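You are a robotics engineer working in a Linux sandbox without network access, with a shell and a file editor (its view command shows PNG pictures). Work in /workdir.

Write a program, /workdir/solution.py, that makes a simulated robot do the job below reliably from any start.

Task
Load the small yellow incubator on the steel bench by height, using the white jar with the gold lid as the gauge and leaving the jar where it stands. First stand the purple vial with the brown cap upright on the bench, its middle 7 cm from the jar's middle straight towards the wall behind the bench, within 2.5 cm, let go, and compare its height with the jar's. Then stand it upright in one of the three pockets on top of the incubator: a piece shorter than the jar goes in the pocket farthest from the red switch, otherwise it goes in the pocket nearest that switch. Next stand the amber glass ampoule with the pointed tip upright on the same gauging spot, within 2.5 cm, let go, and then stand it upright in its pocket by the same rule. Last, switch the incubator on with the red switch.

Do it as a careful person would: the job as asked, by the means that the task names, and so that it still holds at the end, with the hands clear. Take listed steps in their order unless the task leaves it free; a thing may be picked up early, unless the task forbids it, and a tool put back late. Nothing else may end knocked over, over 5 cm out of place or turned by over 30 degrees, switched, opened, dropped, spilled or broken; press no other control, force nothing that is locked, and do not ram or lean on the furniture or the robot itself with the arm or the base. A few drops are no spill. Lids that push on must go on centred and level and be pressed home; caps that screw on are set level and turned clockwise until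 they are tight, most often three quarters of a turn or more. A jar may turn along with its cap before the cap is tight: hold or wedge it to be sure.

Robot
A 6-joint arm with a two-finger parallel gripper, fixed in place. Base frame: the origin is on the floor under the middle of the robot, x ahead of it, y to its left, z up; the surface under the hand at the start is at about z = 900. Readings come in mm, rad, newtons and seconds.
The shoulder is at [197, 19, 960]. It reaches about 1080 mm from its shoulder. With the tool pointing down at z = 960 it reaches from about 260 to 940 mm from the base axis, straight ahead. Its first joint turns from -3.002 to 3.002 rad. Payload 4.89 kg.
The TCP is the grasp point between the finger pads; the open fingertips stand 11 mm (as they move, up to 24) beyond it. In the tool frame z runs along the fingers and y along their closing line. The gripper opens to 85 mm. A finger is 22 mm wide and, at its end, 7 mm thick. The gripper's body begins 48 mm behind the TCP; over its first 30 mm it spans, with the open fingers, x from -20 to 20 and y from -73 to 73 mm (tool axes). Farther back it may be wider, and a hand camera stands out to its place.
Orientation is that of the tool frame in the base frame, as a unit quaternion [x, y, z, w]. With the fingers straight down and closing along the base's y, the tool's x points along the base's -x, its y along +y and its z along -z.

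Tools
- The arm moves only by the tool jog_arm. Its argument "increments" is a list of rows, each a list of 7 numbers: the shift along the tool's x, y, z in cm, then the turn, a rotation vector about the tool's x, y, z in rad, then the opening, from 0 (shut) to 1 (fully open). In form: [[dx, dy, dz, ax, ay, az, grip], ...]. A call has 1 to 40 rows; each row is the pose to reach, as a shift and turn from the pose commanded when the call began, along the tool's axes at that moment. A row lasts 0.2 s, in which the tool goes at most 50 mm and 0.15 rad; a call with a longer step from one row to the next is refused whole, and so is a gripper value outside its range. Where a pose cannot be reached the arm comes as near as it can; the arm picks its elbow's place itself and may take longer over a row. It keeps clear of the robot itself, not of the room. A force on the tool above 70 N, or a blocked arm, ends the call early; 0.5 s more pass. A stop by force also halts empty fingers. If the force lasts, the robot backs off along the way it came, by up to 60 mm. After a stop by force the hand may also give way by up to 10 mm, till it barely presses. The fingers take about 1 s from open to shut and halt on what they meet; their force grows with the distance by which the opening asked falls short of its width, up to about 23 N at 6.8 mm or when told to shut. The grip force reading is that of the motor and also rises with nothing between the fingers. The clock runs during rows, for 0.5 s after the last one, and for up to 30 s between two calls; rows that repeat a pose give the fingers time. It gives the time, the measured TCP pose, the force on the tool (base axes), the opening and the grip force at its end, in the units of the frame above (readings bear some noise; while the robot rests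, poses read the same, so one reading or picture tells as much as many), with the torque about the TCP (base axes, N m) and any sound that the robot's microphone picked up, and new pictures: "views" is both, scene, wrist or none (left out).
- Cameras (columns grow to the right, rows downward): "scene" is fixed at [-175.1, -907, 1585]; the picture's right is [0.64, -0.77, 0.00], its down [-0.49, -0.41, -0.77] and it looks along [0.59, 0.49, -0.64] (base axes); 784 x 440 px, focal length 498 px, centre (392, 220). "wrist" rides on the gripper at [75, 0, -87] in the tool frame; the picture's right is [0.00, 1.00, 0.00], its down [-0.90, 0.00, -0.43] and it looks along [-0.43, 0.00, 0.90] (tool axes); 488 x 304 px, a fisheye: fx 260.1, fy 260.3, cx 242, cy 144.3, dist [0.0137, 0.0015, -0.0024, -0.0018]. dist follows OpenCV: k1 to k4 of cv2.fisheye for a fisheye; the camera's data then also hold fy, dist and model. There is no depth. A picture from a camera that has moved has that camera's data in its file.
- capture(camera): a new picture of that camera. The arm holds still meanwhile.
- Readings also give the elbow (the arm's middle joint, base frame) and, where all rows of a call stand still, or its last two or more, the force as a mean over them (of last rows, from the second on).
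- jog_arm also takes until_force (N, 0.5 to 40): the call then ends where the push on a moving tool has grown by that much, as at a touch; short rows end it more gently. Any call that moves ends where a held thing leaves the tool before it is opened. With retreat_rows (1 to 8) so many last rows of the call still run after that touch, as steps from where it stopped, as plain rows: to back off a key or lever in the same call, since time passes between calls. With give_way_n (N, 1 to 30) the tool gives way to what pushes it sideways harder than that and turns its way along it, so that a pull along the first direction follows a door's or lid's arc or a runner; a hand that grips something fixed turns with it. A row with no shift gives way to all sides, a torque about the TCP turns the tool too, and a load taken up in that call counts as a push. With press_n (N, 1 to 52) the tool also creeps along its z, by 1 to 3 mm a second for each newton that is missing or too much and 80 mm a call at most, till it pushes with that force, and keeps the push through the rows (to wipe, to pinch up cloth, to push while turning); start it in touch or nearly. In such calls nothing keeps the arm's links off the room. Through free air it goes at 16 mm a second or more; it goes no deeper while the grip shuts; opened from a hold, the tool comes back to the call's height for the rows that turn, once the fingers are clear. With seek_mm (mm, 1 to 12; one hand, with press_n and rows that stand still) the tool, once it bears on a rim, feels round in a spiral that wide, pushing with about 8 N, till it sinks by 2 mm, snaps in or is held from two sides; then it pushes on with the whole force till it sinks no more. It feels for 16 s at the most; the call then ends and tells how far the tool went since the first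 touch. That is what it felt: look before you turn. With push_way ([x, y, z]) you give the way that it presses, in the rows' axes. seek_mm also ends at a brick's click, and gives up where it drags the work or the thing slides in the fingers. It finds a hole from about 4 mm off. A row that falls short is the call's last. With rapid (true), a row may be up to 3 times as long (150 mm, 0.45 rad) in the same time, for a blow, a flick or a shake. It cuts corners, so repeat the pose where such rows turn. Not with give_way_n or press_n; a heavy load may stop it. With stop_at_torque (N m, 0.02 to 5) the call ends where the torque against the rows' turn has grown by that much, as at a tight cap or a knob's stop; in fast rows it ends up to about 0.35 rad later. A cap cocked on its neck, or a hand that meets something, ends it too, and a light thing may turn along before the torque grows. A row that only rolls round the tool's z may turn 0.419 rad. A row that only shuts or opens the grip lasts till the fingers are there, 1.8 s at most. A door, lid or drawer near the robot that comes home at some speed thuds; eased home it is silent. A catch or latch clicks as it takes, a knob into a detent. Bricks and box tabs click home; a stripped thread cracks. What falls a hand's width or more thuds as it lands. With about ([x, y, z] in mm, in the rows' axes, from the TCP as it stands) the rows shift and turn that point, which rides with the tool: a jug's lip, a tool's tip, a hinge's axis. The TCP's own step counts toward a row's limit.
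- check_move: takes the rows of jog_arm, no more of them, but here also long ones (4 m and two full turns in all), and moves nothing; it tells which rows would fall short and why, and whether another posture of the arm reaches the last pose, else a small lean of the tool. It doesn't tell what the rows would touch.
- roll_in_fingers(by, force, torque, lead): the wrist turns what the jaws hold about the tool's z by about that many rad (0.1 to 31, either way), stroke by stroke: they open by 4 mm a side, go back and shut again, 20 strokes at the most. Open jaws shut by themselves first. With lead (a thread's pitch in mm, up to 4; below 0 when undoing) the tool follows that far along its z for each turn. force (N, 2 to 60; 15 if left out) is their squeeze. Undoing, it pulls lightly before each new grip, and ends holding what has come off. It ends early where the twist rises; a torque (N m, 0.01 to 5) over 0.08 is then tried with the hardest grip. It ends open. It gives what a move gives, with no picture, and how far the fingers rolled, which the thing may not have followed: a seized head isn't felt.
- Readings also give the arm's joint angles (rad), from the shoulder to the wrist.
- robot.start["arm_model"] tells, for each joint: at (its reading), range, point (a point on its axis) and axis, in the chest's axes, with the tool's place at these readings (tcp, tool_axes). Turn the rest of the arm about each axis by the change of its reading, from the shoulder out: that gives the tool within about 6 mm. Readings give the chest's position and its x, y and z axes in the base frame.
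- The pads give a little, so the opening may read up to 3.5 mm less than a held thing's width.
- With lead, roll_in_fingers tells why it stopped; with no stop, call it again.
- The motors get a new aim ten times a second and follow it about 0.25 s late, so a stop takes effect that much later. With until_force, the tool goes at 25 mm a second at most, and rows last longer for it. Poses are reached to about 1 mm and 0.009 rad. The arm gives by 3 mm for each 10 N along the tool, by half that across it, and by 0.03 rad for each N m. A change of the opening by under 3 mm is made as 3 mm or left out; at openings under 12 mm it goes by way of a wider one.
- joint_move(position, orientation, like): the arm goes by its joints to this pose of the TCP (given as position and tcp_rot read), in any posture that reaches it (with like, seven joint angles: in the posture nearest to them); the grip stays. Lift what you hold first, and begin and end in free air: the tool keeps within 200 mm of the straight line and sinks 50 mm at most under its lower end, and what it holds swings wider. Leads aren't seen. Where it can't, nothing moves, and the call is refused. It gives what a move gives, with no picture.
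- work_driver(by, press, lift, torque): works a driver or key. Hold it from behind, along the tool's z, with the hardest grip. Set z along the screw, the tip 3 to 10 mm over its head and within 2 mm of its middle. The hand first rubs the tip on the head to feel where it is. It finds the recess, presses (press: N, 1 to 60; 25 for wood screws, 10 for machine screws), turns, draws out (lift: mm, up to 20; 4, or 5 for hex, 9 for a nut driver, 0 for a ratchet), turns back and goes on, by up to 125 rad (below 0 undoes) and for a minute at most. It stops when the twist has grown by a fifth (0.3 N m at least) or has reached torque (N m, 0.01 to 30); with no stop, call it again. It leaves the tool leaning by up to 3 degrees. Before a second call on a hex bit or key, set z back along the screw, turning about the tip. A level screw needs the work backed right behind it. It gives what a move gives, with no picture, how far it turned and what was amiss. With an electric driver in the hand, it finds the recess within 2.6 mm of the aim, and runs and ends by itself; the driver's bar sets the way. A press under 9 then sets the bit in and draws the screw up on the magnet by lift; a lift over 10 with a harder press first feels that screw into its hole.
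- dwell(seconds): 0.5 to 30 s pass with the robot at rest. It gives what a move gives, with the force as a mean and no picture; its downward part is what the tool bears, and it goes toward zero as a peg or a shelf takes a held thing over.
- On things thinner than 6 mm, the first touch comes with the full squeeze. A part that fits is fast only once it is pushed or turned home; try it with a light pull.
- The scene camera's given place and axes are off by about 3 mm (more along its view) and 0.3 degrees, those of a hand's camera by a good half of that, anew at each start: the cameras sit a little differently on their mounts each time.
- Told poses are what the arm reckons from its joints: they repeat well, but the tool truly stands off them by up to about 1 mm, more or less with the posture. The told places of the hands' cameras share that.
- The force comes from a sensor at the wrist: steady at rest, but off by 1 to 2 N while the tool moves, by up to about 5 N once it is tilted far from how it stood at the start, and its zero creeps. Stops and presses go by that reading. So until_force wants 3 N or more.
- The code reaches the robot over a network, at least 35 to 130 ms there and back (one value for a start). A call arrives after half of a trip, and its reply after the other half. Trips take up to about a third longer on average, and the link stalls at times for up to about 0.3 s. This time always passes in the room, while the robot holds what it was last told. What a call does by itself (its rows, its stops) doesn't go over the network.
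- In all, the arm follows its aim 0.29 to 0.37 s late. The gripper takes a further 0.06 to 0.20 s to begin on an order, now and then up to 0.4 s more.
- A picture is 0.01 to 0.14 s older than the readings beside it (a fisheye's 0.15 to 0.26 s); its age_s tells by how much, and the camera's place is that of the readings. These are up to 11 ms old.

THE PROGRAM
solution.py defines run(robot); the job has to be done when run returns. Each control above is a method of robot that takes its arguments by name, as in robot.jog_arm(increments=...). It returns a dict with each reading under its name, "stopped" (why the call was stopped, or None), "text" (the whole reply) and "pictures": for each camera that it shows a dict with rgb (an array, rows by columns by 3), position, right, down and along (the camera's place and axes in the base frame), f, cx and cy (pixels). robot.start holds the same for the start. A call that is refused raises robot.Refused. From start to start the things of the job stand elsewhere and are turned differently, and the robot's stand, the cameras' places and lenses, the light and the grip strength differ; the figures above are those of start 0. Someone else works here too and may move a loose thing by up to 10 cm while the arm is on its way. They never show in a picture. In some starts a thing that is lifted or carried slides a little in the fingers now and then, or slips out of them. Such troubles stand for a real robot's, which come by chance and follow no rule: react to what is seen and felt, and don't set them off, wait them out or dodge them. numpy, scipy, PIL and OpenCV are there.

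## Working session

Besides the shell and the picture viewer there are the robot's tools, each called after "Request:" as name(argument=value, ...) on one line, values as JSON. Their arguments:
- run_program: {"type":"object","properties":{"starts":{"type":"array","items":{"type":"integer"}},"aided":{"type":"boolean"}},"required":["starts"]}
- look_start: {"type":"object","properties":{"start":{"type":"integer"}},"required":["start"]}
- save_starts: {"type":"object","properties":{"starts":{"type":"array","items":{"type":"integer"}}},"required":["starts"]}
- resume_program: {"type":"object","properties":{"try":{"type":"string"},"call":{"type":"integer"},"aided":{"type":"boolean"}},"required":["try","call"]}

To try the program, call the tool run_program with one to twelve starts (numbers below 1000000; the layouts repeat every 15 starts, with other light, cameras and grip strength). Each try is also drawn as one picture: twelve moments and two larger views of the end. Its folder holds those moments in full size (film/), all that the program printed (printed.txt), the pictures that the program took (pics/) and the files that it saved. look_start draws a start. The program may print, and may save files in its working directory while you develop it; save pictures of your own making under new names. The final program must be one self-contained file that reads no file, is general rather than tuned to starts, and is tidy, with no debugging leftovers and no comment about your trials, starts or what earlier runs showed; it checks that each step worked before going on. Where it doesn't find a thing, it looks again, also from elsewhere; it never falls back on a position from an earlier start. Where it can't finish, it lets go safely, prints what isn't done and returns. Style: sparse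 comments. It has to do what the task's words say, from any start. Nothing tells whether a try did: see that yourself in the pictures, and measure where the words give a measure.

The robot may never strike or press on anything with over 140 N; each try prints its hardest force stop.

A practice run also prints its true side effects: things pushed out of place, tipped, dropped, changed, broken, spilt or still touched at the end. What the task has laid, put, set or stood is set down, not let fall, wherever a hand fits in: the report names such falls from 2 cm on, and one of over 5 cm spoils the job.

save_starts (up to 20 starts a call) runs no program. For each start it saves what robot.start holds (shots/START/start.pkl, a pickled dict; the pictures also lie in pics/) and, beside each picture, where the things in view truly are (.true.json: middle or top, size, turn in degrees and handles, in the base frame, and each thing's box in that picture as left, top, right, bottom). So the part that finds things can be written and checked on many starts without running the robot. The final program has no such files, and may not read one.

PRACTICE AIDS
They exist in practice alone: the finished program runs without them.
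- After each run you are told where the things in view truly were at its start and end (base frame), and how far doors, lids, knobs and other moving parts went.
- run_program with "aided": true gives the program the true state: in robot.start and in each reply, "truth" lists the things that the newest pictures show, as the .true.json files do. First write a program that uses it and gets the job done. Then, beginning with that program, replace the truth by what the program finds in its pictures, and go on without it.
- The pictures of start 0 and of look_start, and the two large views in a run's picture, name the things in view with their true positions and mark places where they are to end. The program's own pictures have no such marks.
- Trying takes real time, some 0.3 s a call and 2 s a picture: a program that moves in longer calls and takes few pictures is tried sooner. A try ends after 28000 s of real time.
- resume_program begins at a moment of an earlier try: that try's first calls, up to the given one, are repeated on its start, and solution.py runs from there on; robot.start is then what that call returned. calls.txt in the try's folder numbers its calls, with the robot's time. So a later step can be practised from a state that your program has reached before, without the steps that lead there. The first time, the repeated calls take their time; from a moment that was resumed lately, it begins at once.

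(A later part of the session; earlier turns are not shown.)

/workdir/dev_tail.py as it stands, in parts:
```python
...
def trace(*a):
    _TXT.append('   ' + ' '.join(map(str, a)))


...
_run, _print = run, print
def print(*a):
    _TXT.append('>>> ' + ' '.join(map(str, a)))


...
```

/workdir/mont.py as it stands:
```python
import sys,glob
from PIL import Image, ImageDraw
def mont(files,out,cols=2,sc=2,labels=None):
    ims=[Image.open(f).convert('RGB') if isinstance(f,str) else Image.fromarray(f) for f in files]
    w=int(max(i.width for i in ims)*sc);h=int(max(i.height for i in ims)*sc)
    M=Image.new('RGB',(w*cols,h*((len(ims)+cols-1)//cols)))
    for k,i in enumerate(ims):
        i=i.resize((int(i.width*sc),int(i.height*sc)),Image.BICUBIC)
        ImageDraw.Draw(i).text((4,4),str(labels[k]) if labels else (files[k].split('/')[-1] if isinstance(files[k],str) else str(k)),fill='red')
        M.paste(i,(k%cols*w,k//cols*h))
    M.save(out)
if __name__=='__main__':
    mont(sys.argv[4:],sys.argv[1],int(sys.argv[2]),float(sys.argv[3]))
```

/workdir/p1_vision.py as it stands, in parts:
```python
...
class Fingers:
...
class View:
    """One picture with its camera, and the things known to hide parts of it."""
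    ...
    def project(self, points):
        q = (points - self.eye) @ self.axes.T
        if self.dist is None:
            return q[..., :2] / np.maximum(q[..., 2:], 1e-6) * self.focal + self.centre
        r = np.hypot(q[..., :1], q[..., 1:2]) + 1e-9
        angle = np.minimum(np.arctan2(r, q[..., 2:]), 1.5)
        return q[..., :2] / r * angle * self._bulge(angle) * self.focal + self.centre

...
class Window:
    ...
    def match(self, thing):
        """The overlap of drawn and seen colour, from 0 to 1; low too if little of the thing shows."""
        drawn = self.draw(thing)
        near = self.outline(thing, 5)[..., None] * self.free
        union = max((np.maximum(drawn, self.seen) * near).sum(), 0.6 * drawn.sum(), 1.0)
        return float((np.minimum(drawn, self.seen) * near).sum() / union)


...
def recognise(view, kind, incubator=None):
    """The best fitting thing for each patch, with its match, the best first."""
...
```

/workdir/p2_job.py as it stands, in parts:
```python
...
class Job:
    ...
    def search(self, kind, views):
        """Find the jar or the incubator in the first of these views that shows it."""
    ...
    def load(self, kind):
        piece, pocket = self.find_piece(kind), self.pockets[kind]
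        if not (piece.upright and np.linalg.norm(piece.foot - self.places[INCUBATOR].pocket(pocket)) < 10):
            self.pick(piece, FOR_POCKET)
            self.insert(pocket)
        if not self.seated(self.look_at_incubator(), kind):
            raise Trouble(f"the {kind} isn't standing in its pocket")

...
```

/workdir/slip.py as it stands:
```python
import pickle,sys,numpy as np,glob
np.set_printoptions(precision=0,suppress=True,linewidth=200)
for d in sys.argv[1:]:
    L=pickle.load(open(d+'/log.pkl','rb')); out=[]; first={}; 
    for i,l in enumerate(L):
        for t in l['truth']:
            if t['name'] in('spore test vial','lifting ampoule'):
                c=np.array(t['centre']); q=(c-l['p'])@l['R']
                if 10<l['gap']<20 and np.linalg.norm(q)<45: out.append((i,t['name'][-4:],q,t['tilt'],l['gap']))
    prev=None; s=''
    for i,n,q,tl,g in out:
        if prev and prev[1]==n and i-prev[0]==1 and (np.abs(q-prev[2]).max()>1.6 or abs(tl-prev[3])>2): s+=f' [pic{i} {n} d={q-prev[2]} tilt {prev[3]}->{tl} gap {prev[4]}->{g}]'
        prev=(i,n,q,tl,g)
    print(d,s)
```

Request:
run_program(starts=[20,24,12,14,21], aided=true)

```text
start 20: the program ran to its end; ended at 202 s after 162 calls; force stops 0; side effects: none; picture: runs/014_start20/film.png
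truly, at the start (base frame, mm): spore test vial middle [250.0, -431.0, 924.0], turned 77.0 degrees; sterilizing bench top top [488.0, -191.0, 900.0], turned -135.0 degrees; test incubator left pocket top [406.0, -655.0, 945.0], turned -135.0 degrees; lifting ampoule middle [159.0, -377.0, 928.0], turned 16.0 degrees; test incubator right pocket top [358.0, -703.0, 945.0], turned -135.0 degrees; test incubator power switch middle [300.0, -668.0, 942.0], turned to -7.0 degrees (shut -7.0, open 7.0); glass beaker middle [-163.0, -884.0, 965.0], turned 135.0 degrees; lid of the jar of firming cream middle [71.0, -636.0, 948.0], turned 135.0 degrees; jar of firming cream middle [71.0, -636.0, 925.0], turned 135.0 degrees
truly, at the end (base frame, mm): spore test vial middle [406.0, -654.0, 969.0], turned 51.0 degrees; sterilizing bench top top [488.0, -191.0, 900.0], turned -135.0 degrees; test incubator left pocket top [406.0, -655.0, 945.0], turned -135.0 degrees; lifting ampoule middle [357.0, -703.0, 973.0], turned -10.0 degrees; test incubator right pocket top [358.0, -703.0, 945.0], turned -135.0 degrees; test incubator power switch middle [300.0, -668.0, 942.0], turned to 7.0 degrees (shut -7.0, open 7.0); lid of the jar of firming cream middle [71.0, -636.0, 948.0], turned 135.0 degrees; jar of firming cream middle [71.0, -636.0, 925.0], turned 135.0 degrees; test incubator middle [366.0, -663.0, 933.0], turned -135.0 degrees; steam sterilizer dip tube middle [516.0, -460.0, 1034.0], slid to -0.0 (shut 0.0, open 110.0); sterilizer feed cup middle [516.0, -460.0, 945.0], turned 135.0 degrees; water still start button middle [98.0, -873.0, 935.0], slid to -0.0 (shut 0.0, open 3.0); water still lid middle [196.0, -920.0, 1140.0], turned to -0.0 degrees (shut 0.0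, open 100.0); water still middle [194.0, -916.0, 1005.0], turned -135.0 degrees; steam sterilizer start button middle [556.0, -273.0, 960.0], slid to -0.0 (shut 0.0, open 3.0); test incubator cord middle [493.0, -817.0, 920.0]
truly, parts that move: test incubator power switch turns from -7 (shut) to 7 (open) degrees: -7 at the start, -7 to 7 on the way, 7 at the end; water still start button slides from 0 (shut) to 3 (open) mm: -0 at the start, -0 to -0 on the way, -0 at the end; water still lid turns from 0 (shut) to 100 (open) degrees: -0 at the start, -0 to -0 on the way, -0 at the end; sterilizing bench fourth stack top drawer slides from 0 (shut) to 359 (open) mm: 0 at the start, 0 to 0 on the way, 0 at the end; steam sterilizer program dial turns from 0 (shut) to 60 (open) degrees: 0 at the start, 0 to 0 on the way, 0 at the end; steam sterilizer dip tube slides from 0 (shut) to 110 (open) mm: -0 at the start, -0 to -0 on the way, -0 at the end; steam sterilizer start button slides from 0 (shut) to 3 (open) mm: -0 at the start, -0 to -0 on the way, -0 at the end; sterilizing bench third stack top drawer slides from 0 (shut) to 359 (open) mm: 0 at the start, 0 to 0 on the way, 0 at the end
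>>> The vial measures 48.1 mm, the jar 55.8 mm.
>>> The ampoule measures 56.4 mm, the jar 56.1 mm.
>>> Both pieces are loaded and it is on.

start 24: the program ran to its end; ended at 297 s after 218 calls; force stops 0; side effects: none; picture: runs/014_start24/film.png
truly, at the start (base frame, mm): spore test vial middle [311.0, -399.0, 924.0], turned -28.0 degrees; sterilizing bench top top [523.0, -226.0, 900.0], turned -135.0 degrees; test incubator left pocket top [441.0, -690.0, 945.0], turned -135.0 degrees; lifting ampoule middle [397.0, -313.0, 928.0], turned -103.0 degrees; test incubator right pocket top [393.0, -738.0, 945.0], turned -135.0 degrees; test incubator power switch middle [335.0, -703.0, 942.0], turned to -7.0 degrees (shut -7.0, open 7.0); lid of the jar of firming cream middle [106.0, -672.0, 948.0], turned 135.0 degrees; jar of firming cream middle [106.0, -672.0, 925.0], turned 135.0 degrees
truly, at the end (base frame, mm): spore test vial middle [441.0, -690.0, 969.0], turned 2.0 degrees; sterilizing bench top top [523.0, -226.0, 900.0], turned -135.0 degrees; test incubator left pocket top [441.0, -690.0, 945.0], turned -135.0 degrees; lifting ampoule middle [392.0, -738.0, 973.0], turned -128.0 degrees; test incubator right pocket top [393.0, -738.0, 945.0], turned -135.0 degrees; test incubator power switch middle [335.0, -703.0, 942.0], turned to 7.0 degrees (shut -7.0, open 7.0); lid of the jar of firming cream middle [106.0, -672.0, 948.0], turned 135.0 degrees; jar of firming cream middle [106.0, -672.0, 925.0], turned 135.0 degrees; test incubator middle [401.0, -698.0, 933.0], turned -135.0 degrees; steam sterilizer dip tube middle [552.0, -495.0, 1034.0], slid to -0.0 (shut 0.0, open 110.0); sterilizer feed cup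 middle [552.0, -495.0, 945.0], turned 135.0 degrees; sterilizing bench fourth stack top drawer middle [232.0, -636.0, 744.0], slid to 0.0 (shut 0.0, open 359.0); water still start button middle [133.0, -908.0, 935.0], slid to -0.0 (shut 0.0, open 3.0); water still lid middle [231.0, -956.0, 1140.0], turned to -0.0 degrees (shut 0.0, open 100.0); steam sterilizer program dial middle [584.0, -301.0, 1050.0], turned to 0.0 degrees (shut 0.0, open 60.0); water still middle [230.0, -951.0, 1005.0], turned -135.0 degrees
truly, parts that move: test incubator power switch turns from -7 (shut) to 7 (open) degrees: -7 at the start, -7 to 7 on the way, 7 at the end; steam sterilizer dip tube slides from 0 (shut) to 110 (open) mm: -0 at the start, -0 to -0 on the way, -0 at the end; sterilizing bench fourth stack top drawer slides from 0 (shut) to 359 (open) mm: 0 at the start, 0 to 0 on the way, 0 at the end; steam sterilizer program dial turns from 0 (shut) to 60 (open) degrees: 0 at the start, 0 to 0 on the way, 0 at the end; water still lid turns from 0 (shut) to 100 (open) degrees: -0 at the start, -0 to -0 on the way, -0 at the end; water still start button slides from 0 (shut) to 3 (open) mm: -0 at the start, -0 to -0 on the way, -0 at the end; steam sterilizer start button slides from 0 (shut) to 3 (open) mm: -0 at the start, -0 to -0 on the way, -0 at the end; steam sterilizer door bolt slides from 0 (shut) to 30 (open) mm: 0 at the start, 0 to 0 on the way, 0 at the end
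>>> Setback: stopped in row 5: the held thing left the tool
>>> The vial measures 48.7 mm, the jar 55.8 mm.
>>> The ampoule measures 56.3 mm, the jar 55.8 mm.
>>> Both pieces are loaded and it is on.

start 12: the program ran to its end; ended at 219 s after 176 calls; force stops 0; side effects: none; picture: runs/014_start12/film.png
truly, at the start (base frame, mm): spore test vial middle [273.0, -407.0, 924.0], turned 172.0 degrees; sterilizing bench top top [453.0, -226.0, 900.0], turned -135.0 degrees; test incubator left pocket top [371.0, -690.0, 945.0], turned -135.0 degrees; lifting ampoule middle [98.0, -504.0, 928.0], turned -145.0 degrees; test incubator right pocket top [322.0, -738.0, 945.0], turned -135.0 degrees; test incubator power switch middle [265.0, -703.0, 942.0], turned to -7.0 degrees (shut -7.0, open 7.0); steam sterilizer program dial middle [513.0, -301.0, 1050.0], turned to 0.0 degrees (shut 0.0, open 60.0); steam sterilizer dip tube middle [481.0, -495.0, 1034.0], slid to -0.0 (shut 0.0, open 110.0); steam sterilizer start button middle [521.0, -309.0, 960.0], slid to -0.0 (shut 0.0, open 3.0); sterilizer feed cup middle [481.0, -495.0, 945.0], turned 135.0 degrees; test incubator middle [331.0, -698.0, 933.0], turned -135.0 degrees
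truly, at the end (base frame, mm): spore test vial middle [371.0, -690.0, 969.0], turned 154.0 degrees; sterilizing bench top top [453.0, -226.0, 900.0], turned -135.0 degrees; test incubator left pocket top [371.0, -690.0, 945.0], turned -135.0 degrees; lifting ampoule middle [323.0, -739.0, 973.0], turned -163.0 degrees; test incubator right pocket top [323.0, -738.0, 945.0], turned -135.0 degrees; test incubator power switch middle [265.0, -704.0, 942.0], turned to 7.0 degrees (shut -7.0, open 7.0); lid of the jar of firming cream middle [35.0, -672.0, 948.0], turned 135.0 degrees; jar of firming cream middle [35.0, -672.0, 925.0], turned 135.0 degrees; test incubator middle [331.0, -698.0, 933.0], turned -135.0 degrees; steam sterilizer dip tube middle [481.0, -495.0, 1034.0], slid to -0.0 (shut 0.0, open 110.0); sterilizer feed cup middle [481.0, -495.0, 945.0], turned 135.0 degrees; sterilizing bench fourth stack top drawer middle [161.0, -636.0, 744.0], slid to 0.0 (shut 0.0, open 359.0); water still start button middle [63.0, -908.0, 935.0], slid to -0.0 (shut 0.0, open 3.0); steam sterilizer program dial middle [513.0, -301.0, 1050.0], turned to 0.0 degrees (shut 0.0, open 60.0); water still lid middle [160.0, -956.0, 1140.0], turned to -0.0 degrees (shut 0.0, open 100.0); water still middle [159.0, -951.0, 1005.0], turned -135.0 degrees
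truly, parts that move: test incubator power switch turns from -7 (shut) to 7 (open) degrees: -7 at the start, -7 to 7 on the way, 7 at the end; steam sterilizer program dial turns from 0 (shut) to 60 (open) degrees: 0 at the start, 0 to 0 on the way, 0 at the end; steam sterilizer dip tube slides from 0 (shut) to 110 (open) mm: -0 at the start, -0 to -0 on the way, -0 at the end; steam sterilizer start button slides from 0 (shut) to 3 (open) mm: -0 at the start, -0 to -0 on the way, -0 at the end; sterilizing bench fourth stack top drawer slides from 0 (shut) to 359 (open) mm: 0 at the start, 0 to 0 on the way, 0 at the end; water still lid turns from 0 (shut) to 100 (open) degrees: -0 at the start, -0 to -0 on the way, -0 at the end; steam sterilizer door bolt slides from 0 (shut) to 30 (open) mm: 0 at the start, 0 to 0 on the way, 0 at the end; sterilizing bench third stack top drawer slides from 0 (shut) to 359 (open) mm: 0 at the start, 0 to 0 on the way, 0 at the end
>>> The vial measures 47.9 mm, the jar 55.4 mm.
>>> Setback: a pose is out of reach
>>> The ampoule measures 55.6 mm, the jar 55.4 mm.
>>> Both pieces are loaded and it is on.

start 14: the program ran to its end; ended at 235 s after 169 calls; force stops 0; side effects: none; picture: runs/014_start14/film.png
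truly, at the start (base frame, mm): spore test vial middle [463.0, -279.0, 924.0], turned -136.0 degrees; sterilizing bench top top [559.0, -191.0, 900.0], turned -135.0 degrees; test incubator left pocket top [477.0, -655.0, 945.0], turned -135.0 degrees; lifting ampoule middle [552.0, -189.0, 928.0], turned 121.0 degrees; test incubator right pocket top [429.0, -703.0, 945.0], turned -135.0 degrees; test incubator power switch middle [371.0, -668.0, 942.0], turned to -7.0 degrees (shut -7.0, open 7.0); steam sterilizer door bolt middle [687.0, -199.0, 1135.0], slid to 0.0 (shut 0.0, open 30.0); steam sterilizer program dial middle [619.0, -265.0, 1050.0], turned to 0.0 degrees (shut 0.0, open 60.0); steam sterilizer start button middle [627.0, -273.0, 960.0], slid to -0.0 (shut 0.0, open 3.0); steam sterilizer door middle [785.0, -132.0, 1051.0], turned to 0.0 degrees (shut 0.0, open 105.0); steam sterilizer dip tube middle [587.0, -460.0, 1034.0], slid to -0.0 (shut 0.0, open 110.0)
truly, at the end (base frame, mm): spore test vial middle [476.0, -655.0, 969.0], turned -141.0 degrees; sterilizing bench top top [559.0, -191.0, 900.0], turned -135.0 degrees; test incubator left pocket top [477.0, -655.0, 945.0], turned -135.0 degrees; lifting ampoule middle [428.0, -703.0, 973.0], turned 93.0 degrees; test incubator right pocket top [429.0, -703.0, 945.0], turned -135.0 degrees; test incubator power switch middle [371.0, -668.0, 942.0], turned to 7.0 degrees (shut -7.0, open 7.0); lid of the jar of firming cream middle [141.0, -636.0, 948.0], turned 135.0 degrees; jar of firming cream middle [141.0, -636.0, 925.0], turned 135.0 degrees; test incubator middle [437.0, -663.0, 933.0], turned -135.0 degrees; steam sterilizer dip tube middle [587.0, -460.0, 1034.0], slid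 to -0.0 (shut 0.0, open 110.0); sterilizer feed cup middle [587.0, -460.0, 945.0], turned 135.0 degrees; water still start button middle [169.0, -873.0, 935.0], slid to -0.0 (shut 0.0, open 3.0); water still lid middle [266.0, -920.0, 1140.0], turned to -0.0 degrees (shut 0.0, open 100.0); steam sterilizer program dial middle [619.0, -265.0, 1050.0], turned to 0.0 degrees (shut 0.0, open 60.0); water still middle [265.0, -916.0, 1005.0], turned -135.0 degrees; steam sterilizer start button middle [627.0, -273.0, 960.0], slid to -0.0 (shut 0.0, open 3.0)
truly, parts that move: test incubator power switch turns from -7 (shut) to 7 (open) degrees: -7 at the start, -7 to 7 on the way, 7 at the end; steam sterilizer door bolt slides from 0 (shut) to 30 (open) mm: 0 at the start, 0 to 0 on the way, 0 at the end; steam sterilizer program dial turns from 0 (shut) to 60 (open) degrees: 0 at the start, 0 to 0 on the way, 0 at the end; steam sterilizer start button slides from 0 (shut) to 3 (open) mm: -0 at the start, -0 to -0 on the way, -0 at the end; steam sterilizer door turns from 0 (shut) to 105 (open) degrees: 0 at the start, 0 to 0 on the way, 0 at the end; steam sterilizer dip tube slides from 0 (shut) to 110 (open) mm: -0 at the start, -0 to -0 on the way, -0 at the end; sterilizing bench fourth stack top drawer slides from 0 (shut) to 359 (open) mm: 0 at the start, 0 to 0 on the way, 0 at the end; water still lid turns from 0 (shut) to 100 (open) degrees: -0 at the start, -0 to -0 on the way, -0 at the end
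>>> The vial measures 48.0 mm, the jar 55.5 mm.
>>> The ampoule measures 55.9 mm, the jar 55.4 mm.
>>> Both pieces are loaded and it is on.

start 21: the program ran to its end; ended at 213 s after 159 calls; force stops 0; side effects: none; picture: runs/014_start21/film.png
truly, at the start (base frame, mm): spore test vial middle [389.0, -420.0, 924.0], turned 135.0 degrees; sterilizing bench top top [523.0, -297.0, 900.0], turned -135.0 degrees; test incubator left pocket top [441.0, -761.0, 945.0], turned -135.0 degrees; lifting ampoule middle [174.0, -498.0, 928.0], turned -81.0 degrees; test incubator right pocket top [393.0, -809.0, 945.0], turned -135.0 degrees; test incubator power switch middle [335.0, -774.0, 942.0], turned to -7.0 degrees (shut -7.0, open 7.0); steam sterilizer door bolt middle [652.0, -305.0, 1135.0], slid to 0.0 (shut 0.0, open 30.0); steam sterilizer program dial middle [584.0, -371.0, 1050.0], turned to 0.0 degrees (shut 0.0, open 60.0); steam sterilizer door middle [750.0, -238.0, 1051.0], turned to 0.0 degrees (shut 0.0, open 105.0); steam sterilizer start button middle [592.0, -379.0, 960.0], slid to -0.0 (shut 0.0, open 3.0); steam sterilizer dip tube middle [552.0, -566.0, 1034.0], slid to -0.0 (shut 0.0, open 110.0); steam sterilizer middle [789.0, -441.0, 1045.0], turned -135.0 degrees; sterilizer feed cup middle [552.0, -566.0, 945.0], turned 135.0 degrees
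truly, at the end (base frame, mm): spore test vial middle [441.0, -760.0, 969.0], turned 130.0 degrees; sterilizing bench top top [523.0, -297.0, 900.0], turned -135.0 degrees; test incubator left pocket top [441.0, -761.0, 945.0], turned -135.0 degrees; lifting ampoule middle [393.0, -809.0, 973.0], turned -107.0 degrees; test incubator right pocket top [393.0, -809.0, 945.0], turned -135.0 degrees; test incubator power switch middle [335.0, -774.0, 942.0], turned to 7.0 degrees (shut -7.0, open 7.0); lid of the jar of firming cream middle [106.0, -742.0, 948.0], turned 135.0 degrees; jar of firming cream middle [106.0, -742.0, 925.0], turned 135.0 degrees; test incubator middle [401.0, -769.0, 933.0], turned -135.0 degrees; steam sterilizer dip tube middle [552.0, -566.0, 1034.0], slid to -0.0 (shut 0.0, open 110.0); sterilizer feed cup middle [552.0, -566.0, 945.0], turned 135.0 degrees; water still start button middle [133.0, -979.0, 935.0], slid to -0.0 (shut 0.0, open 3.0); water still lid middle [231.0, -1026.0, 1140.0], turned to -0.0 degrees (shut 0.0, open 100.0); steam sterilizer program dial middle [584.0, -371.0, 1050.0], turned to 0.0 degrees (shut 0.0, open 60.0); water still middle [230.0, -1022.0, 1005.0], turned -135.0 degrees; steam sterilizer start button middle [592.0, -379.0, 960.0], slid to -0.0 (shut 0.0, open 3.0)
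truly, parts that move: test incubator power switch turns from -7 (shut) to 7 (open) degrees: -7 at the start, -7 to 7 on the way, 7 at the end; steam sterilizer door bolt slides from 0 (shut) to 30 (open) mm: 0 at the start, 0 to 0 on the way, 0 at the end; steam sterilizer program dial turns from 0 (shut) to 60 (open) degrees: 0 at the start, 0 to 0 on the way, 0 at the end; steam sterilizer door turns from 0 (shut) to 105 (open) degrees: 0 at the start, 0 to 0 on the way, 0 at the end; steam sterilizer start button slides from 0 (shut) to 3 (open) mm: -0 at the start, -0 to -0 on the way, -0 at the end; steam sterilizer dip tube slides from 0 (shut) to 110 (open) mm: -0 at the start, -0 to -0 on the way, -0 at the end; sterilizing bench fourth stack top drawer slides from 0 (shut) to 359 (open) mm: 0 at the start, 0 to 0 on the way, 0 at the end; water still lid turns from 0 (shut) to 100 (open) degrees: -0 at the start, -0 to -0 on the way, -0 at the end
>>> The vial measures 48.3 mm, the jar 55.6 mm.
>>> The ampoule measures 55.3 mm, the jar 55.4 mm.
>>> Both pieces are loaded and it is on.
```

```bash
cd /workdir && grep -n -B12 -A32 "Setback" runs/014_start24/trace.txt | cut -c1-200 | sed 's/g cream.*//; s/cubator\[.*//'; echo ------; grep -n -B12 -A22 "Setback" runs/014_start12/trace.txt | cut -c1-260| sed 's/g cream.*//; s/cubator\[.*//'
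```

```text
27-   confirm [ 312.6 -400.4  924. ] 0.84
28-c20 t25 gauge/pick/take [308.1, -396.1, 948.4] F[0.0, 0.3, 0.0] gap 42.4 0.1  
29-c21 pic8 gauge/pick/take/confirm st vial[311.0, -399.0, 924.0]/0 ampoule[397.0, -313.0, 928.0]/0 
30-   confirm [ 313.3 -400.7  924. ] 0.82
31-c22 t27 gauge/pick/take [308.1, -396.1, 948.4] F[-0.3, 0.3, 0.2] gap 16.8 25.9  
32-c23 pic9 gauge/pick/take/check_hold st vial[311.0, -399.0, 924.0]/1 ampoule[397.0, -313.0, 928.0]/0 
33-   hold [ 0.2 -0.4  0.8] 0.7
34-   leg [ 249. -548.  900.] 115 22.0
35-c24 t29 gauge/carry [308.2, -395.9, 970.9] F[0.0, 0.3, -0.5] gap 16.8 25.6  
36-c25 pic10 gauge/carry/check_hold st vial[311.0, -399.0, 947.0]/1 ampoule[397.0, -313.0, 928.0]/0 
37-   hold [ 0.1 -0.3  0.3] 0.7
38-c26 t31 gauge/carry [271.9, -480.8, 970.9] F[-0.3, 0.9, -0.3] gap 0.0 20.5 stopped in row 5: the held thing left the tool; the commanded pose is now the measured one 
39:>>> Setback: stopped in row 5: the held thing left the tool
40-c27 t33 recover [272.0, -480.6, 1052.3] F[-0.1, 0.6, -0.6] gap 0.0 20.7  
41-   ranked [(np.float64(754.8), np.float64(967.2), 0.1, 42), (np.float64(760.2), np.float64(969.9), 0.4, 42)]
42-c29 t35 gauge/find_piece/look_at/travel [247.4, -458.4, 1048.6] F[0.3, 0.0, -0.2] gap 42.4 0.1  
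43-c30 pic11 gauge/find_piece/look_at st vial[274.0, -419.0, 908.0]/87 ampoule[397.0, -313.0, 928.0]/0 
44-   pieces [('vial', [275.0, -420.0, 908.0], np.False_, 0.84), ('ampoule', [399.0, -313.0, 928.0], np.True_, 0.75)]
45-c32 t37 gauge/find_piece/look_at/travel [258.7, -404.6, 1103.3] F[-0.3, 0.3, -0.2] gap 42.4 0.1  
46-c33 pic12 gauge/find_piece/look_at st vial[274.0, -419.0, 908.0]/87 ampoule[397.0, -313.0, 928.0]/0 
47-   pieces [('vial', [274.0, -420.0, 908.0], np.False_, 0.83), ('ampoule', [398.0, -313.0, 928.0], np.True_, 0.77)]
48-   ranked [(np.float64(767.2), np.float64(922.0), 0.1, 42), (np.float64(765.4), np.float64(924.0), 0.4, 42)]
49-c35 t39 gauge/find_piece/look_at/travel [245.8, -392.1, 1048.5] F[0.2, 0.4, 0.0] gap 42.4 0.0  
50-c36 pic13 gauge/find_piece/look_at st vial[274.0, -419.0, 908.0]/87 ampoule[397.0, -313.0, 928.0]/0 
51-   pieces [('vial', [274.0, -420.0, 908.0], np.False_, 0.84), ('ampoule', [399.0, -313.0, 928.0], np.True_, 0.8)]
52-   ranked [(np.float64(902.5), np.float64(943.7), 0.0, 42), (np.float64(902.5), np.float64(943.7), 1.0, 42)]
53-c38 t42 gauge/pick/stand_up/take [265.5, -412.8, 980.7] F[-0.5, 0.6, 0.0] gap 42.4 0.2  
54-c39 pic14 gauge/pick/stand_up/take/confirm st vial[274.0, -419.0, 908.0]/87 ampoule[397.0, -313.0, 928.0]/0 
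55-   confirm [ 274.5 -420.5  908. ] 0.87
56-c40 t45 gauge/pick/stand_up/take [265.2, -412.8, 925.9] F[-0.1, 0.3, 0.4] gap 42.4 0.2  
57-c41 pic15 gauge/pick/stand_up/take/confirm st vial[274.0, -419.0, 908.0]/87 ampoule[397.0, -313.0, 928.0]/0 
58-   confirm [ 274.8 -420.5  908. ] 0.84
59-c42 t48 gauge/pick/stand_up/take [265.2, -412.7, 926.0] F[-0.1, 0.0, 0.4] gap 16.8 25.4  
60-c43 pic16 gauge/pick/stand_up/take/check_hold st vial[273.0, -420.0, 908.0]/87 ampoule[397.0, -313.0, 928.0]/0 
61-   hold [-0.2 -0.6  0. ] 0.85
62-   leg [ 353. -507.  900.] 126 22.0
63-c44 t50 gauge/pick/stand_up/put_aside/carry [265.1, -412.5, 948.8] F[-0.4, 0.4, -0.6] gap 16.8 25.8  
64-c45 pic17 gauge/pick/stand_up/put_aside/carry/check_hold st vial[273.0, -419.0, 931.0]/87 ampoule[397.0, -313.0, 928.0]/0 
65-   hold [-0.3 -0.1  0. ] 0.84
66-c46 t52 gauge/pick/stand_up/put_aside/carry [343.0, -498.8, 948.2] F[-0.5, 0.5, -0.5] gap 16.8 25.4  
67-c47 pic18 gauge/pick/stand_up/put_aside/carry/check_hold st vial[351.0, -506.0, 930.0]/87 ampoule[397.0, -313.0, 928.0]/0 
68-   hold [-0.   0.2  0. ] 0.83
69-   pieces []
70-c48 t54 gauge/pick/stand_up/put_aside [344.5, -497.2, 956.3] F[-0.7, 0.4, -0.4] gap 16.8 26.4  
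71-c49 t58 gauge/pick/stand_up/put_aside [343.7, -516.9, 956.7] F[-0.4, 0.8, -0.2] gap 16.8 25.8  
------
128-c76 check gauge/find_piece/look_at row 1 (row 1: the arm would meet the robot's body; short by 17.0 mm and 0.052 rad; no clear posture reaches the last pose from here; it does with the tool turned by [0.035, 0.262, -0.052] rad about the base axes) would fa
129-c77 check gauge/find_piece/look_at row 1 (row 1: the arm would meet the robot's body; short by 14.0 mm and 0.052 rad; no clear posture reaches the last pose from here; it does with the tool turned by [-0.017, 0.262, -0.052] rad about the base axes) would f
130-c78 check gauge/find_piece/look_at row 1 (row 1: the arm would meet the robot's body; short by 18.0 mm and 0.07 rad; no clear posture reaches the last pose from here; it does with the tool turned by [-0.14, 0.209, -0.07] rad about the base axes) would fall
131-c79 check gauge/find_piece/look_at row 1 (row 1: the arm would meet the robot's body; short by 11.0 mm and 0.052 rad; no clear posture reaches the last pose from here; it does with the tool turned by [-0.035, 0.262, -0.052] rad about the base axes) would f
132-c80 check gauge/find_piece/look_at row 1 (row 1: the arm would meet the robot's body; short by 18.0 mm and 0.105 rad; no clear posture reaches the last pose from here; it does with the tool turned by [-0.122, 0.227, -0.07] rad about the base axes) would fa
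133-c81 check gauge/find_piece/look_at row 1 (row 1: the arm would meet the robot's body; short by 5.0 mm and 0.035 rad; no clear posture reaches the last pose from here; it does with the tool turned by [-0.07, 0.244, -0.052] rad about the base axes) would fal
134-c82 check gauge/find_piece/look_at row 1 (row 1: the arm would meet the robot's body; short by 17.0 mm and 0.105 rad; no clear posture reaches the last pose from here; it does with the tool turned by [-0.105, 0.227, -0.07] rad about the base axes) would fa
135-c84 t105 gauge/find_piece/look_at/travel [63.8, -487.1, 1048.3] F[0.2, 0.9, 0.6] gap 41.6 0.0  
136-c85 pic31 gauge/find_piece/look_at st vial[371.0, -690.0, 969.0]/0 ampoule[98.0, -504.0, 928.0]/0 
137-   pieces [('ampoule', [100.0, -505.0, 928.0], np.True_, 0.82), ('ampoule', [352.0, -676.0, 995.0], np.True_, 0.6)]
138-   ranked [(np.float64(772.8), np.float64(925.3), 0.1, 42), (np.float64(766.8), np.float64(932.1), 0.4, 42)]
139-c87 t107 gauge/pick/take [65.9, -486.4, 1047.0] F[0.1, 0.5, 0.3] gap 41.6 0.0  
140:>>> Setback: a pose is out of reach
141-c88 t109 recover [65.9, -486.4, 1047.1] F[0.1, 0.5, 0.2] gap 58.7 0.1  
142-c89 t110 recover [66.1, -486.3, 1050.2] F[0.4, 0.6, 0.3] gap 58.7 0.1  
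143-   ranked [(np.float64(772.8), np.float64(925.3), 0.1, 42), (np.float64(766.8), np.float64(932.1), 0.4, 42)]
144-c90 check gauge/find_piece/look_at row 1 (row 1: the arm would meet the robot's body; short by 12.0 mm and 0.279 rad; no clear posture reaches the last pose from here; it does with the tool turned by [0.0, 0.262, -0.052] rad about the base axes) would fall
145-c91 check gauge/find_piece/look_at row 1 (row 1: the arm would meet the robot's body; short by 15.0 mm and 0.367 rad; no clear posture reaches the last pose from here; it does with the tool turned by [0.035, 0.262, -0.052] rad about the base axes) would fa
146-c92 check gauge/find_piece/look_at row 1 (row 1: the arm would meet the robot's body; short by 9.0 mm and 0.209 rad; no clear posture reaches the last pose from here; it does with the tool turned by [-0.017, 0.262, -0.052] rad about the base axes) would fa
147-c93 check gauge/find_piece/look_at row 1 (row 1: the arm would meet the robot's body; short by 19.0 mm and 0.471 rad; no clear posture reaches the last pose from here; it does with the tool turned by [-0.14, 0.209, -0.07] rad about the base axes) would fal
148-c94 check gauge/find_piece/look_at row 1 (row 1: the arm would meet the robot's body; short by 5.0 mm and 0.105 rad; no clear posture reaches the last pose from here; it does with the tool turned by [-0.035, 0.262, -0.052] rad about the base axes) would fa
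149-c95 check gauge/find_piece/look_at row 1 (row 1: the arm would meet the robot's body; short by 22.0 mm and 0.541 rad; no clear posture reaches the last pose from here; it does with the tool turned by [-0.122, 0.227, -0.07] rad about the base axes) would fa
150-c97 t112 gauge/find_piece/look_at/travel [66.1, -486.3, 1050.2] F[0.6, 0.5, 0.0] gap 41.6 0.0  
151-c98 pic32 gauge/find_piece/look_at st vial[371.0, -690.0, 969.0]/0 ampoule[98.0, -504.0, 928.0]/0 
152-   pieces [('ampoule', [100.0, -505.0, 928.0], np.True_, 0.82), ('ampoule', [352.0, -675.0, 995.0], np.True_, 0.56)]
153-   ranked [(np.float64(772.8), np.float64(925.4), 0.1, 42), (np.float64(766.8), np.float64(932.2), 0.4, 42)]
154-c100 t115 gauge/pick/take [86.1, -490.0, 991.3] F[0.2, 0.6, 0.9] gap 41.6 0.0  
155-c101 pic33 gauge/pick/take/confirm st vial[371.0, -690.0, 969.0]/0 ampoule[98.0, -504.0, 928.0]/0 
156-   confirm [ 100.1 -504.9  928. ] 0.83
157-c102 t119 gauge/pick/take [95.6, -500.9, 937.1] F[0.3, 0.4, 0.7] gap 41.6 0.1  
158-c103 pic34 gauge/pick/take/confirm st vial[371.0, -690.0, 969.0]/0 ampoule[98.0, -504.0, 928.0]/0 
159-   confirm [ 100.6 -505.5  928. ] 0.85
160-c104 t121 gauge/pick/take [96.0, -500.8, 937.2] F[0.3, 0.4, 0.2] gap 15.5 24.6  
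161-c105 pic35 gauge/pick/take/check_hold st vial[371.0, -690.0, 969.0]/0 ampoule[98.0, -504.0, 928.0]/0 
162-   hold [0.1 0.3 0.2] 0.75
```

```bash
cd /workdir && cat > acc.py <<'E'
import sys,re,glob,numpy as np
U=np.array([1,1])/2**.5; W=np.array([1,-1])/2**.5
def uw(v): return np.array([v[:2]@U,v[:2]@W])
def arr(s): return np.array([float(x) for x in re.findall(r'-?\d+\.?\d*',s)])
rows=[]
for d in sorted(sum((glob.glob(p) for p in sys.argv[1:]),[])):
    T=open(d+'/trace.txt').read().split('\n'); last={}; cal=None; unc=None; inc=[]; conf=[]; tag=''; jar=[]; hs=[]
    for l in T:
        m=re.match(r'c\d+ pic\d+ (\S+)',l)
        if m:
            tag=m[1]
            for n,v in re.findall(r'(st vial|ampoule|g cream|cubator)\[([^\]]*)\]',l): last[n]=arr(v)
        if l.startswith('   calibrate'): cal=arr(l)[:3]
        if l.startswith('   stays incubator') and 'cubator' in last:
            e=uw(arr(l)[:3]-last['cubator'])-[0,22.6]
            if cal is None: unc=e
            elif 'insert' in tag: inc.append(e)
        if l.startswith('   stays jar') : jar.append(uw(arr(l)[:3]-last['g cream']))
        if l.startswith('   confirm') and 'stand_up' not in tag:
            p=arr(l)[:3]; conf.append(min((uw(p-last[k]) for k in ('st vial','ampoule') if k in last),key=np.linalg.norm))
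    if cal is None or not inc: continue
    r=np.r_[cal,unc,np.mean(inc,0),np.mean(conf[1::2],0),np.mean(jar,0)]; rows.append(r)
    print(d[5:].ljust(14),'cal',np.round(cal,1),'uncal',np.round(unc,1),'insert',np.round(r[5:7],1),'grasp',np.round(r[7:9],1),'jar',np.round(r[9:],1))
print('mean',np.round(np.mean(rows,0),1)); print('sd  ',np.round(np.std(rows,0),1))
E
python acc.py 'runs/01[34]_*'; grep -h "cubator\[" runs/014_start12/trace.txt | head -1; python - <<'E'
import pickle
L=pickle.load(open('/workdir/runs/014_start12/log.pkl','rb'))
for t in L[4]['truth']:
    if 'incub' in t['name']: print(t)
E
```

```text
013_start13    cal [-3.9  2.7  0.8] uncal [-2.1 -1.6] insert [0.9 2.4] grasp [0.9 2.5] jar [0.1 1.9]
013_start9     cal [-2.  -0.1  3.8] uncal [-0.1  2.2] insert [0.1 3.3] grasp [0.3 3. ] jar [-1.1  2.3]
014_start12    cal [-1.9  2.7  1.9] uncal [-2.3  0.4] insert [0.4 1.7] grasp [0.7 2.4] jar [-1.6  2.1]
014_start14    cal [-4.4  1.4  3.8] uncal [-1.3 -2.6] insert [0.6 1.1] grasp [0.6 2. ] jar [-1.4  1.7]
014_start20    cal [-3.6  0.7  4.1] uncal [-1.4 -2. ] insert [-0.4  1. ] grasp [-0.2  2.1] jar [-3.6  1.8]
014_start21    cal [ 2.5 -0.7 -5.9] uncal [1.6 2.9] insert [0.5 1.4] grasp [0.2 1.7] jar [-2.3  1.4]
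014_start24    cal [ 0.9  0.2 -3.4] uncal [-0.3  2.6] insert [-0.2  2.3] grasp [0.2 2.8] jar [-2.9  2.5]
mean [-1.8  1.   0.7 -0.8  0.3  0.3  1.9  0.4  2.3 -1.8  2. ]
sd   [2.4 1.2 3.6 1.2 2.2 0.4 0.8 0.3 0.4 1.1 0.3]
c1 pic0 survey/search/first_views st vial[273.0, -407.0, 924.0]/0 ampoule[98.0, -504.0, 928.0]/0 cubator[331.0, -698.0, 933.0]/0
{'name': 'test incubator left pocket', 'top': [371.0, -690.0, 945.0], 'size': [22.0, 22.0], 'yaw': -135.0}
{'name': 'test incubator right pocket', 'top': [322.0, -738.0, 945.0], 'size': [22.0, 22.0], 'yaw': -135.0}
{'name': 'test incubator power switch', 'centre': [265.0, -703.0, 942.0], 'handles': [[262.0, -700.0, 943.0]], 'moves': 'turns', 'axis': [0.71, 0.71, 0.0], 'pivot': [265.0, -704.0, 942.0], 'now': -7.0, 'shut_open': [-7.0, 7.0]}
{'name': 'test incubator', 'centre': [331.0, -698.0, 933.0], 'size': [150.0, 97.0, 67.0], 'yaw': -135.0, 'tilt': 0, 'foot_top_z': [900.0, 967.0]}
{'name': 'test incubator cord', 'centre': [458.0, -852.0, 920.0], 'corners': [[530.0, -925.0, 943.0], [530.0, -925.0, 943.0], [363.0, -731.0, 918.0], [363.0, -731.0, 918.0]], 'top_z': 993.0}
{'name': 'test incubator plug', 'centre': [535.0, -931.0, 1022.0], 'size': [30.0, 52.0, 45.0], 'yaw': -135.0, 'tilt': 90, 'foot_top_z': [996.0, 1048.0]}
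```

```bash
cd /workdir && cat > holds.py <<'E'
import sys,re,glob,numpy as np
def arr(s): return np.array([float(x) for x in re.findall(r'-?\d+\.?\d*',s)])
for d in sorted(sum((glob.glob(p) for p in sys.argv[1:]),[])):
    T=open(d+'/trace.txt').read().split('\n')
    H=np.array([arr(l) for l in T if l.startswith('   hold')])
    if not len(H): continue
    big=[(np.round(h[:3],1).tolist(),h[3]) for h in H if np.abs(h[:3]).max()>2]
    print(d[5:],len(H),'match',np.round(np.percentile(H[:,3],[0,25,50,100]),2),'big',big,'touch',[arr(l)[2] for l in T if l.startswith('   touch')],
      'jar',[arr(l)[3] for l in T if l.startswith('   stays jar')],'gauge',[arr(l)[1] for l in T if l.startswith('   gauge')],'seated',[arr(l)[3] for l in T if l.startswith('   seated')][:2],[l for l in T if 'noticed' in l], 'high legs',sum(l.startswith('   leg') and l.endswith('78.0') for l in T))
E
python holds.py 'runs/014_*' | sed 's/np.float64//g; s/[()]//g'; python slip.py runs/014_* 2>&1 | tail -20
```

```text
014_start12 29 match [0.4  0.65 0.74 0.86] big [] touch [-1.0, -0.4, -0.2, 1.6] jar [0.95, 0.96] gauge [0.72, 0.89, 0.7, 0.89] seated [0.63, 0.83] [] high legs 0
014_start14 34 match [0.25 0.75 0.82 0.88] big [] touch [-0.5, -1.1, -0.8, 2.0] jar [0.96, 0.96] gauge [0.7, 0.9, 0.69, 0.89] seated [0.65, 0.82] ['   noticed jar [ 407. -501.  900.]', '   noticed jar [ 143. -638.  900.]'] high legs 0
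014_start20 30 match [0.48 0.68 0.74 0.89] big [] touch [-0.5, -0.2, 0.2, 1.5] jar [0.97, 0.97] gauge [0.74, 0.9, 0.69, 0.88] seated [0.65, 0.82] [] high legs 0
014_start21 31 match [0.52 0.77 0.82 0.88] big [] touch [-0.0, -0.0, -0.4, 1.4] jar [0.96, 0.96] gauge [0.66, 0.89, 0.64, 0.9] seated [0.64, 0.82] [] high legs 0
014_start24 39 match [0.38 0.7  0.78 0.87] big [] touch [8.3, 0.4, 0.3, -0.8, -0.4, 1.4] jar [0.97, 0.97] gauge [0.68, 0.89, 0.65, 0.89] seated [0.64, 0.82] [] high legs 0
runs/014_start12 
runs/014_start14 
runs/014_start20 
runs/014_start21 
runs/014_start24  [pic24 vial d=[-0.  1. -0.] tilt 87->3 gap 16.8->16.8]
```

```bash
cd /workdir && grep -n -B4 "noticed" runs/014_start14/trace.txt | cut -c1-160; cat > t2.py <<'E'
import pickle,re,numpy as np, solution as S
from mont import mont
T=open('runs/014_start14/trace.txt').read().split('\n')
i=[k for k,l in enumerate(T) if 'noticed' in l][0]
n=int([re.search(r'pic(\d+)',l)[1] for l in T[:i] if re.search(r' pic(\d+)',l)][-1])
L=pickle.load(open('runs/014_start14/log.pkl','rb')); l=L[n]
v=S.View(l['pic'],[S.Fingers(l['p'],l['R'],l['gap'])])
S._print([(np.round(j.foot),m,v.project(j.middle)) for j,m in S.recognise(v,S.JAR)])
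mont([l['pic']['rgb'],np.dstack([v.maps[...,S.GOLD]*255]*3).astype(np.uint8)],'v/a.png',2,1.5,['a','b'])
E
python t2.py
```

```text
38-   hold [-0.1  0.1 -0.4] 0.82
39-c27 t36 gauge/carry [372.0, -405.9, 970.9] F[0.9, 0.5, -0.4] gap 16.8 35.4  
40-c28 pic11 gauge/carry/check_hold st vial[373.0, -410.0, 946.0]/1 ampoule[552.0, -189.0, 928.0]/0 cubator[437.0, -663.0, 933.0]/0 g cream[141.0, -636.0, 925.0
41-   hold [-0.1 -0.2 -0.2] 0.87
42:   noticed jar [ 407. -501.  900.]
--
44-   leg [ 328. -448.  900.] 56 22.0
45-c29 t39 gauge/carry [325.2, -442.4, 971.0] F[1.0, 0.1, 0.3] gap 16.8 35.6  
46-c30 pic12 gauge/carry/check_hold st vial[327.0, -446.0, 947.0]/1 ampoule[552.0, -189.0, 928.0]/0 cubator[437.0, -663.0, 933.0]/0 g cream[141.0, -636.0, 925.0
47-   hold [ 0.1 -0.2  0.4] 0.86
48:   noticed jar [ 143. -638.  900.]
[(array([ 406., -495.,  900.]), 0.716357409954071, array([241.6679113 , 234.36568216]))]
```

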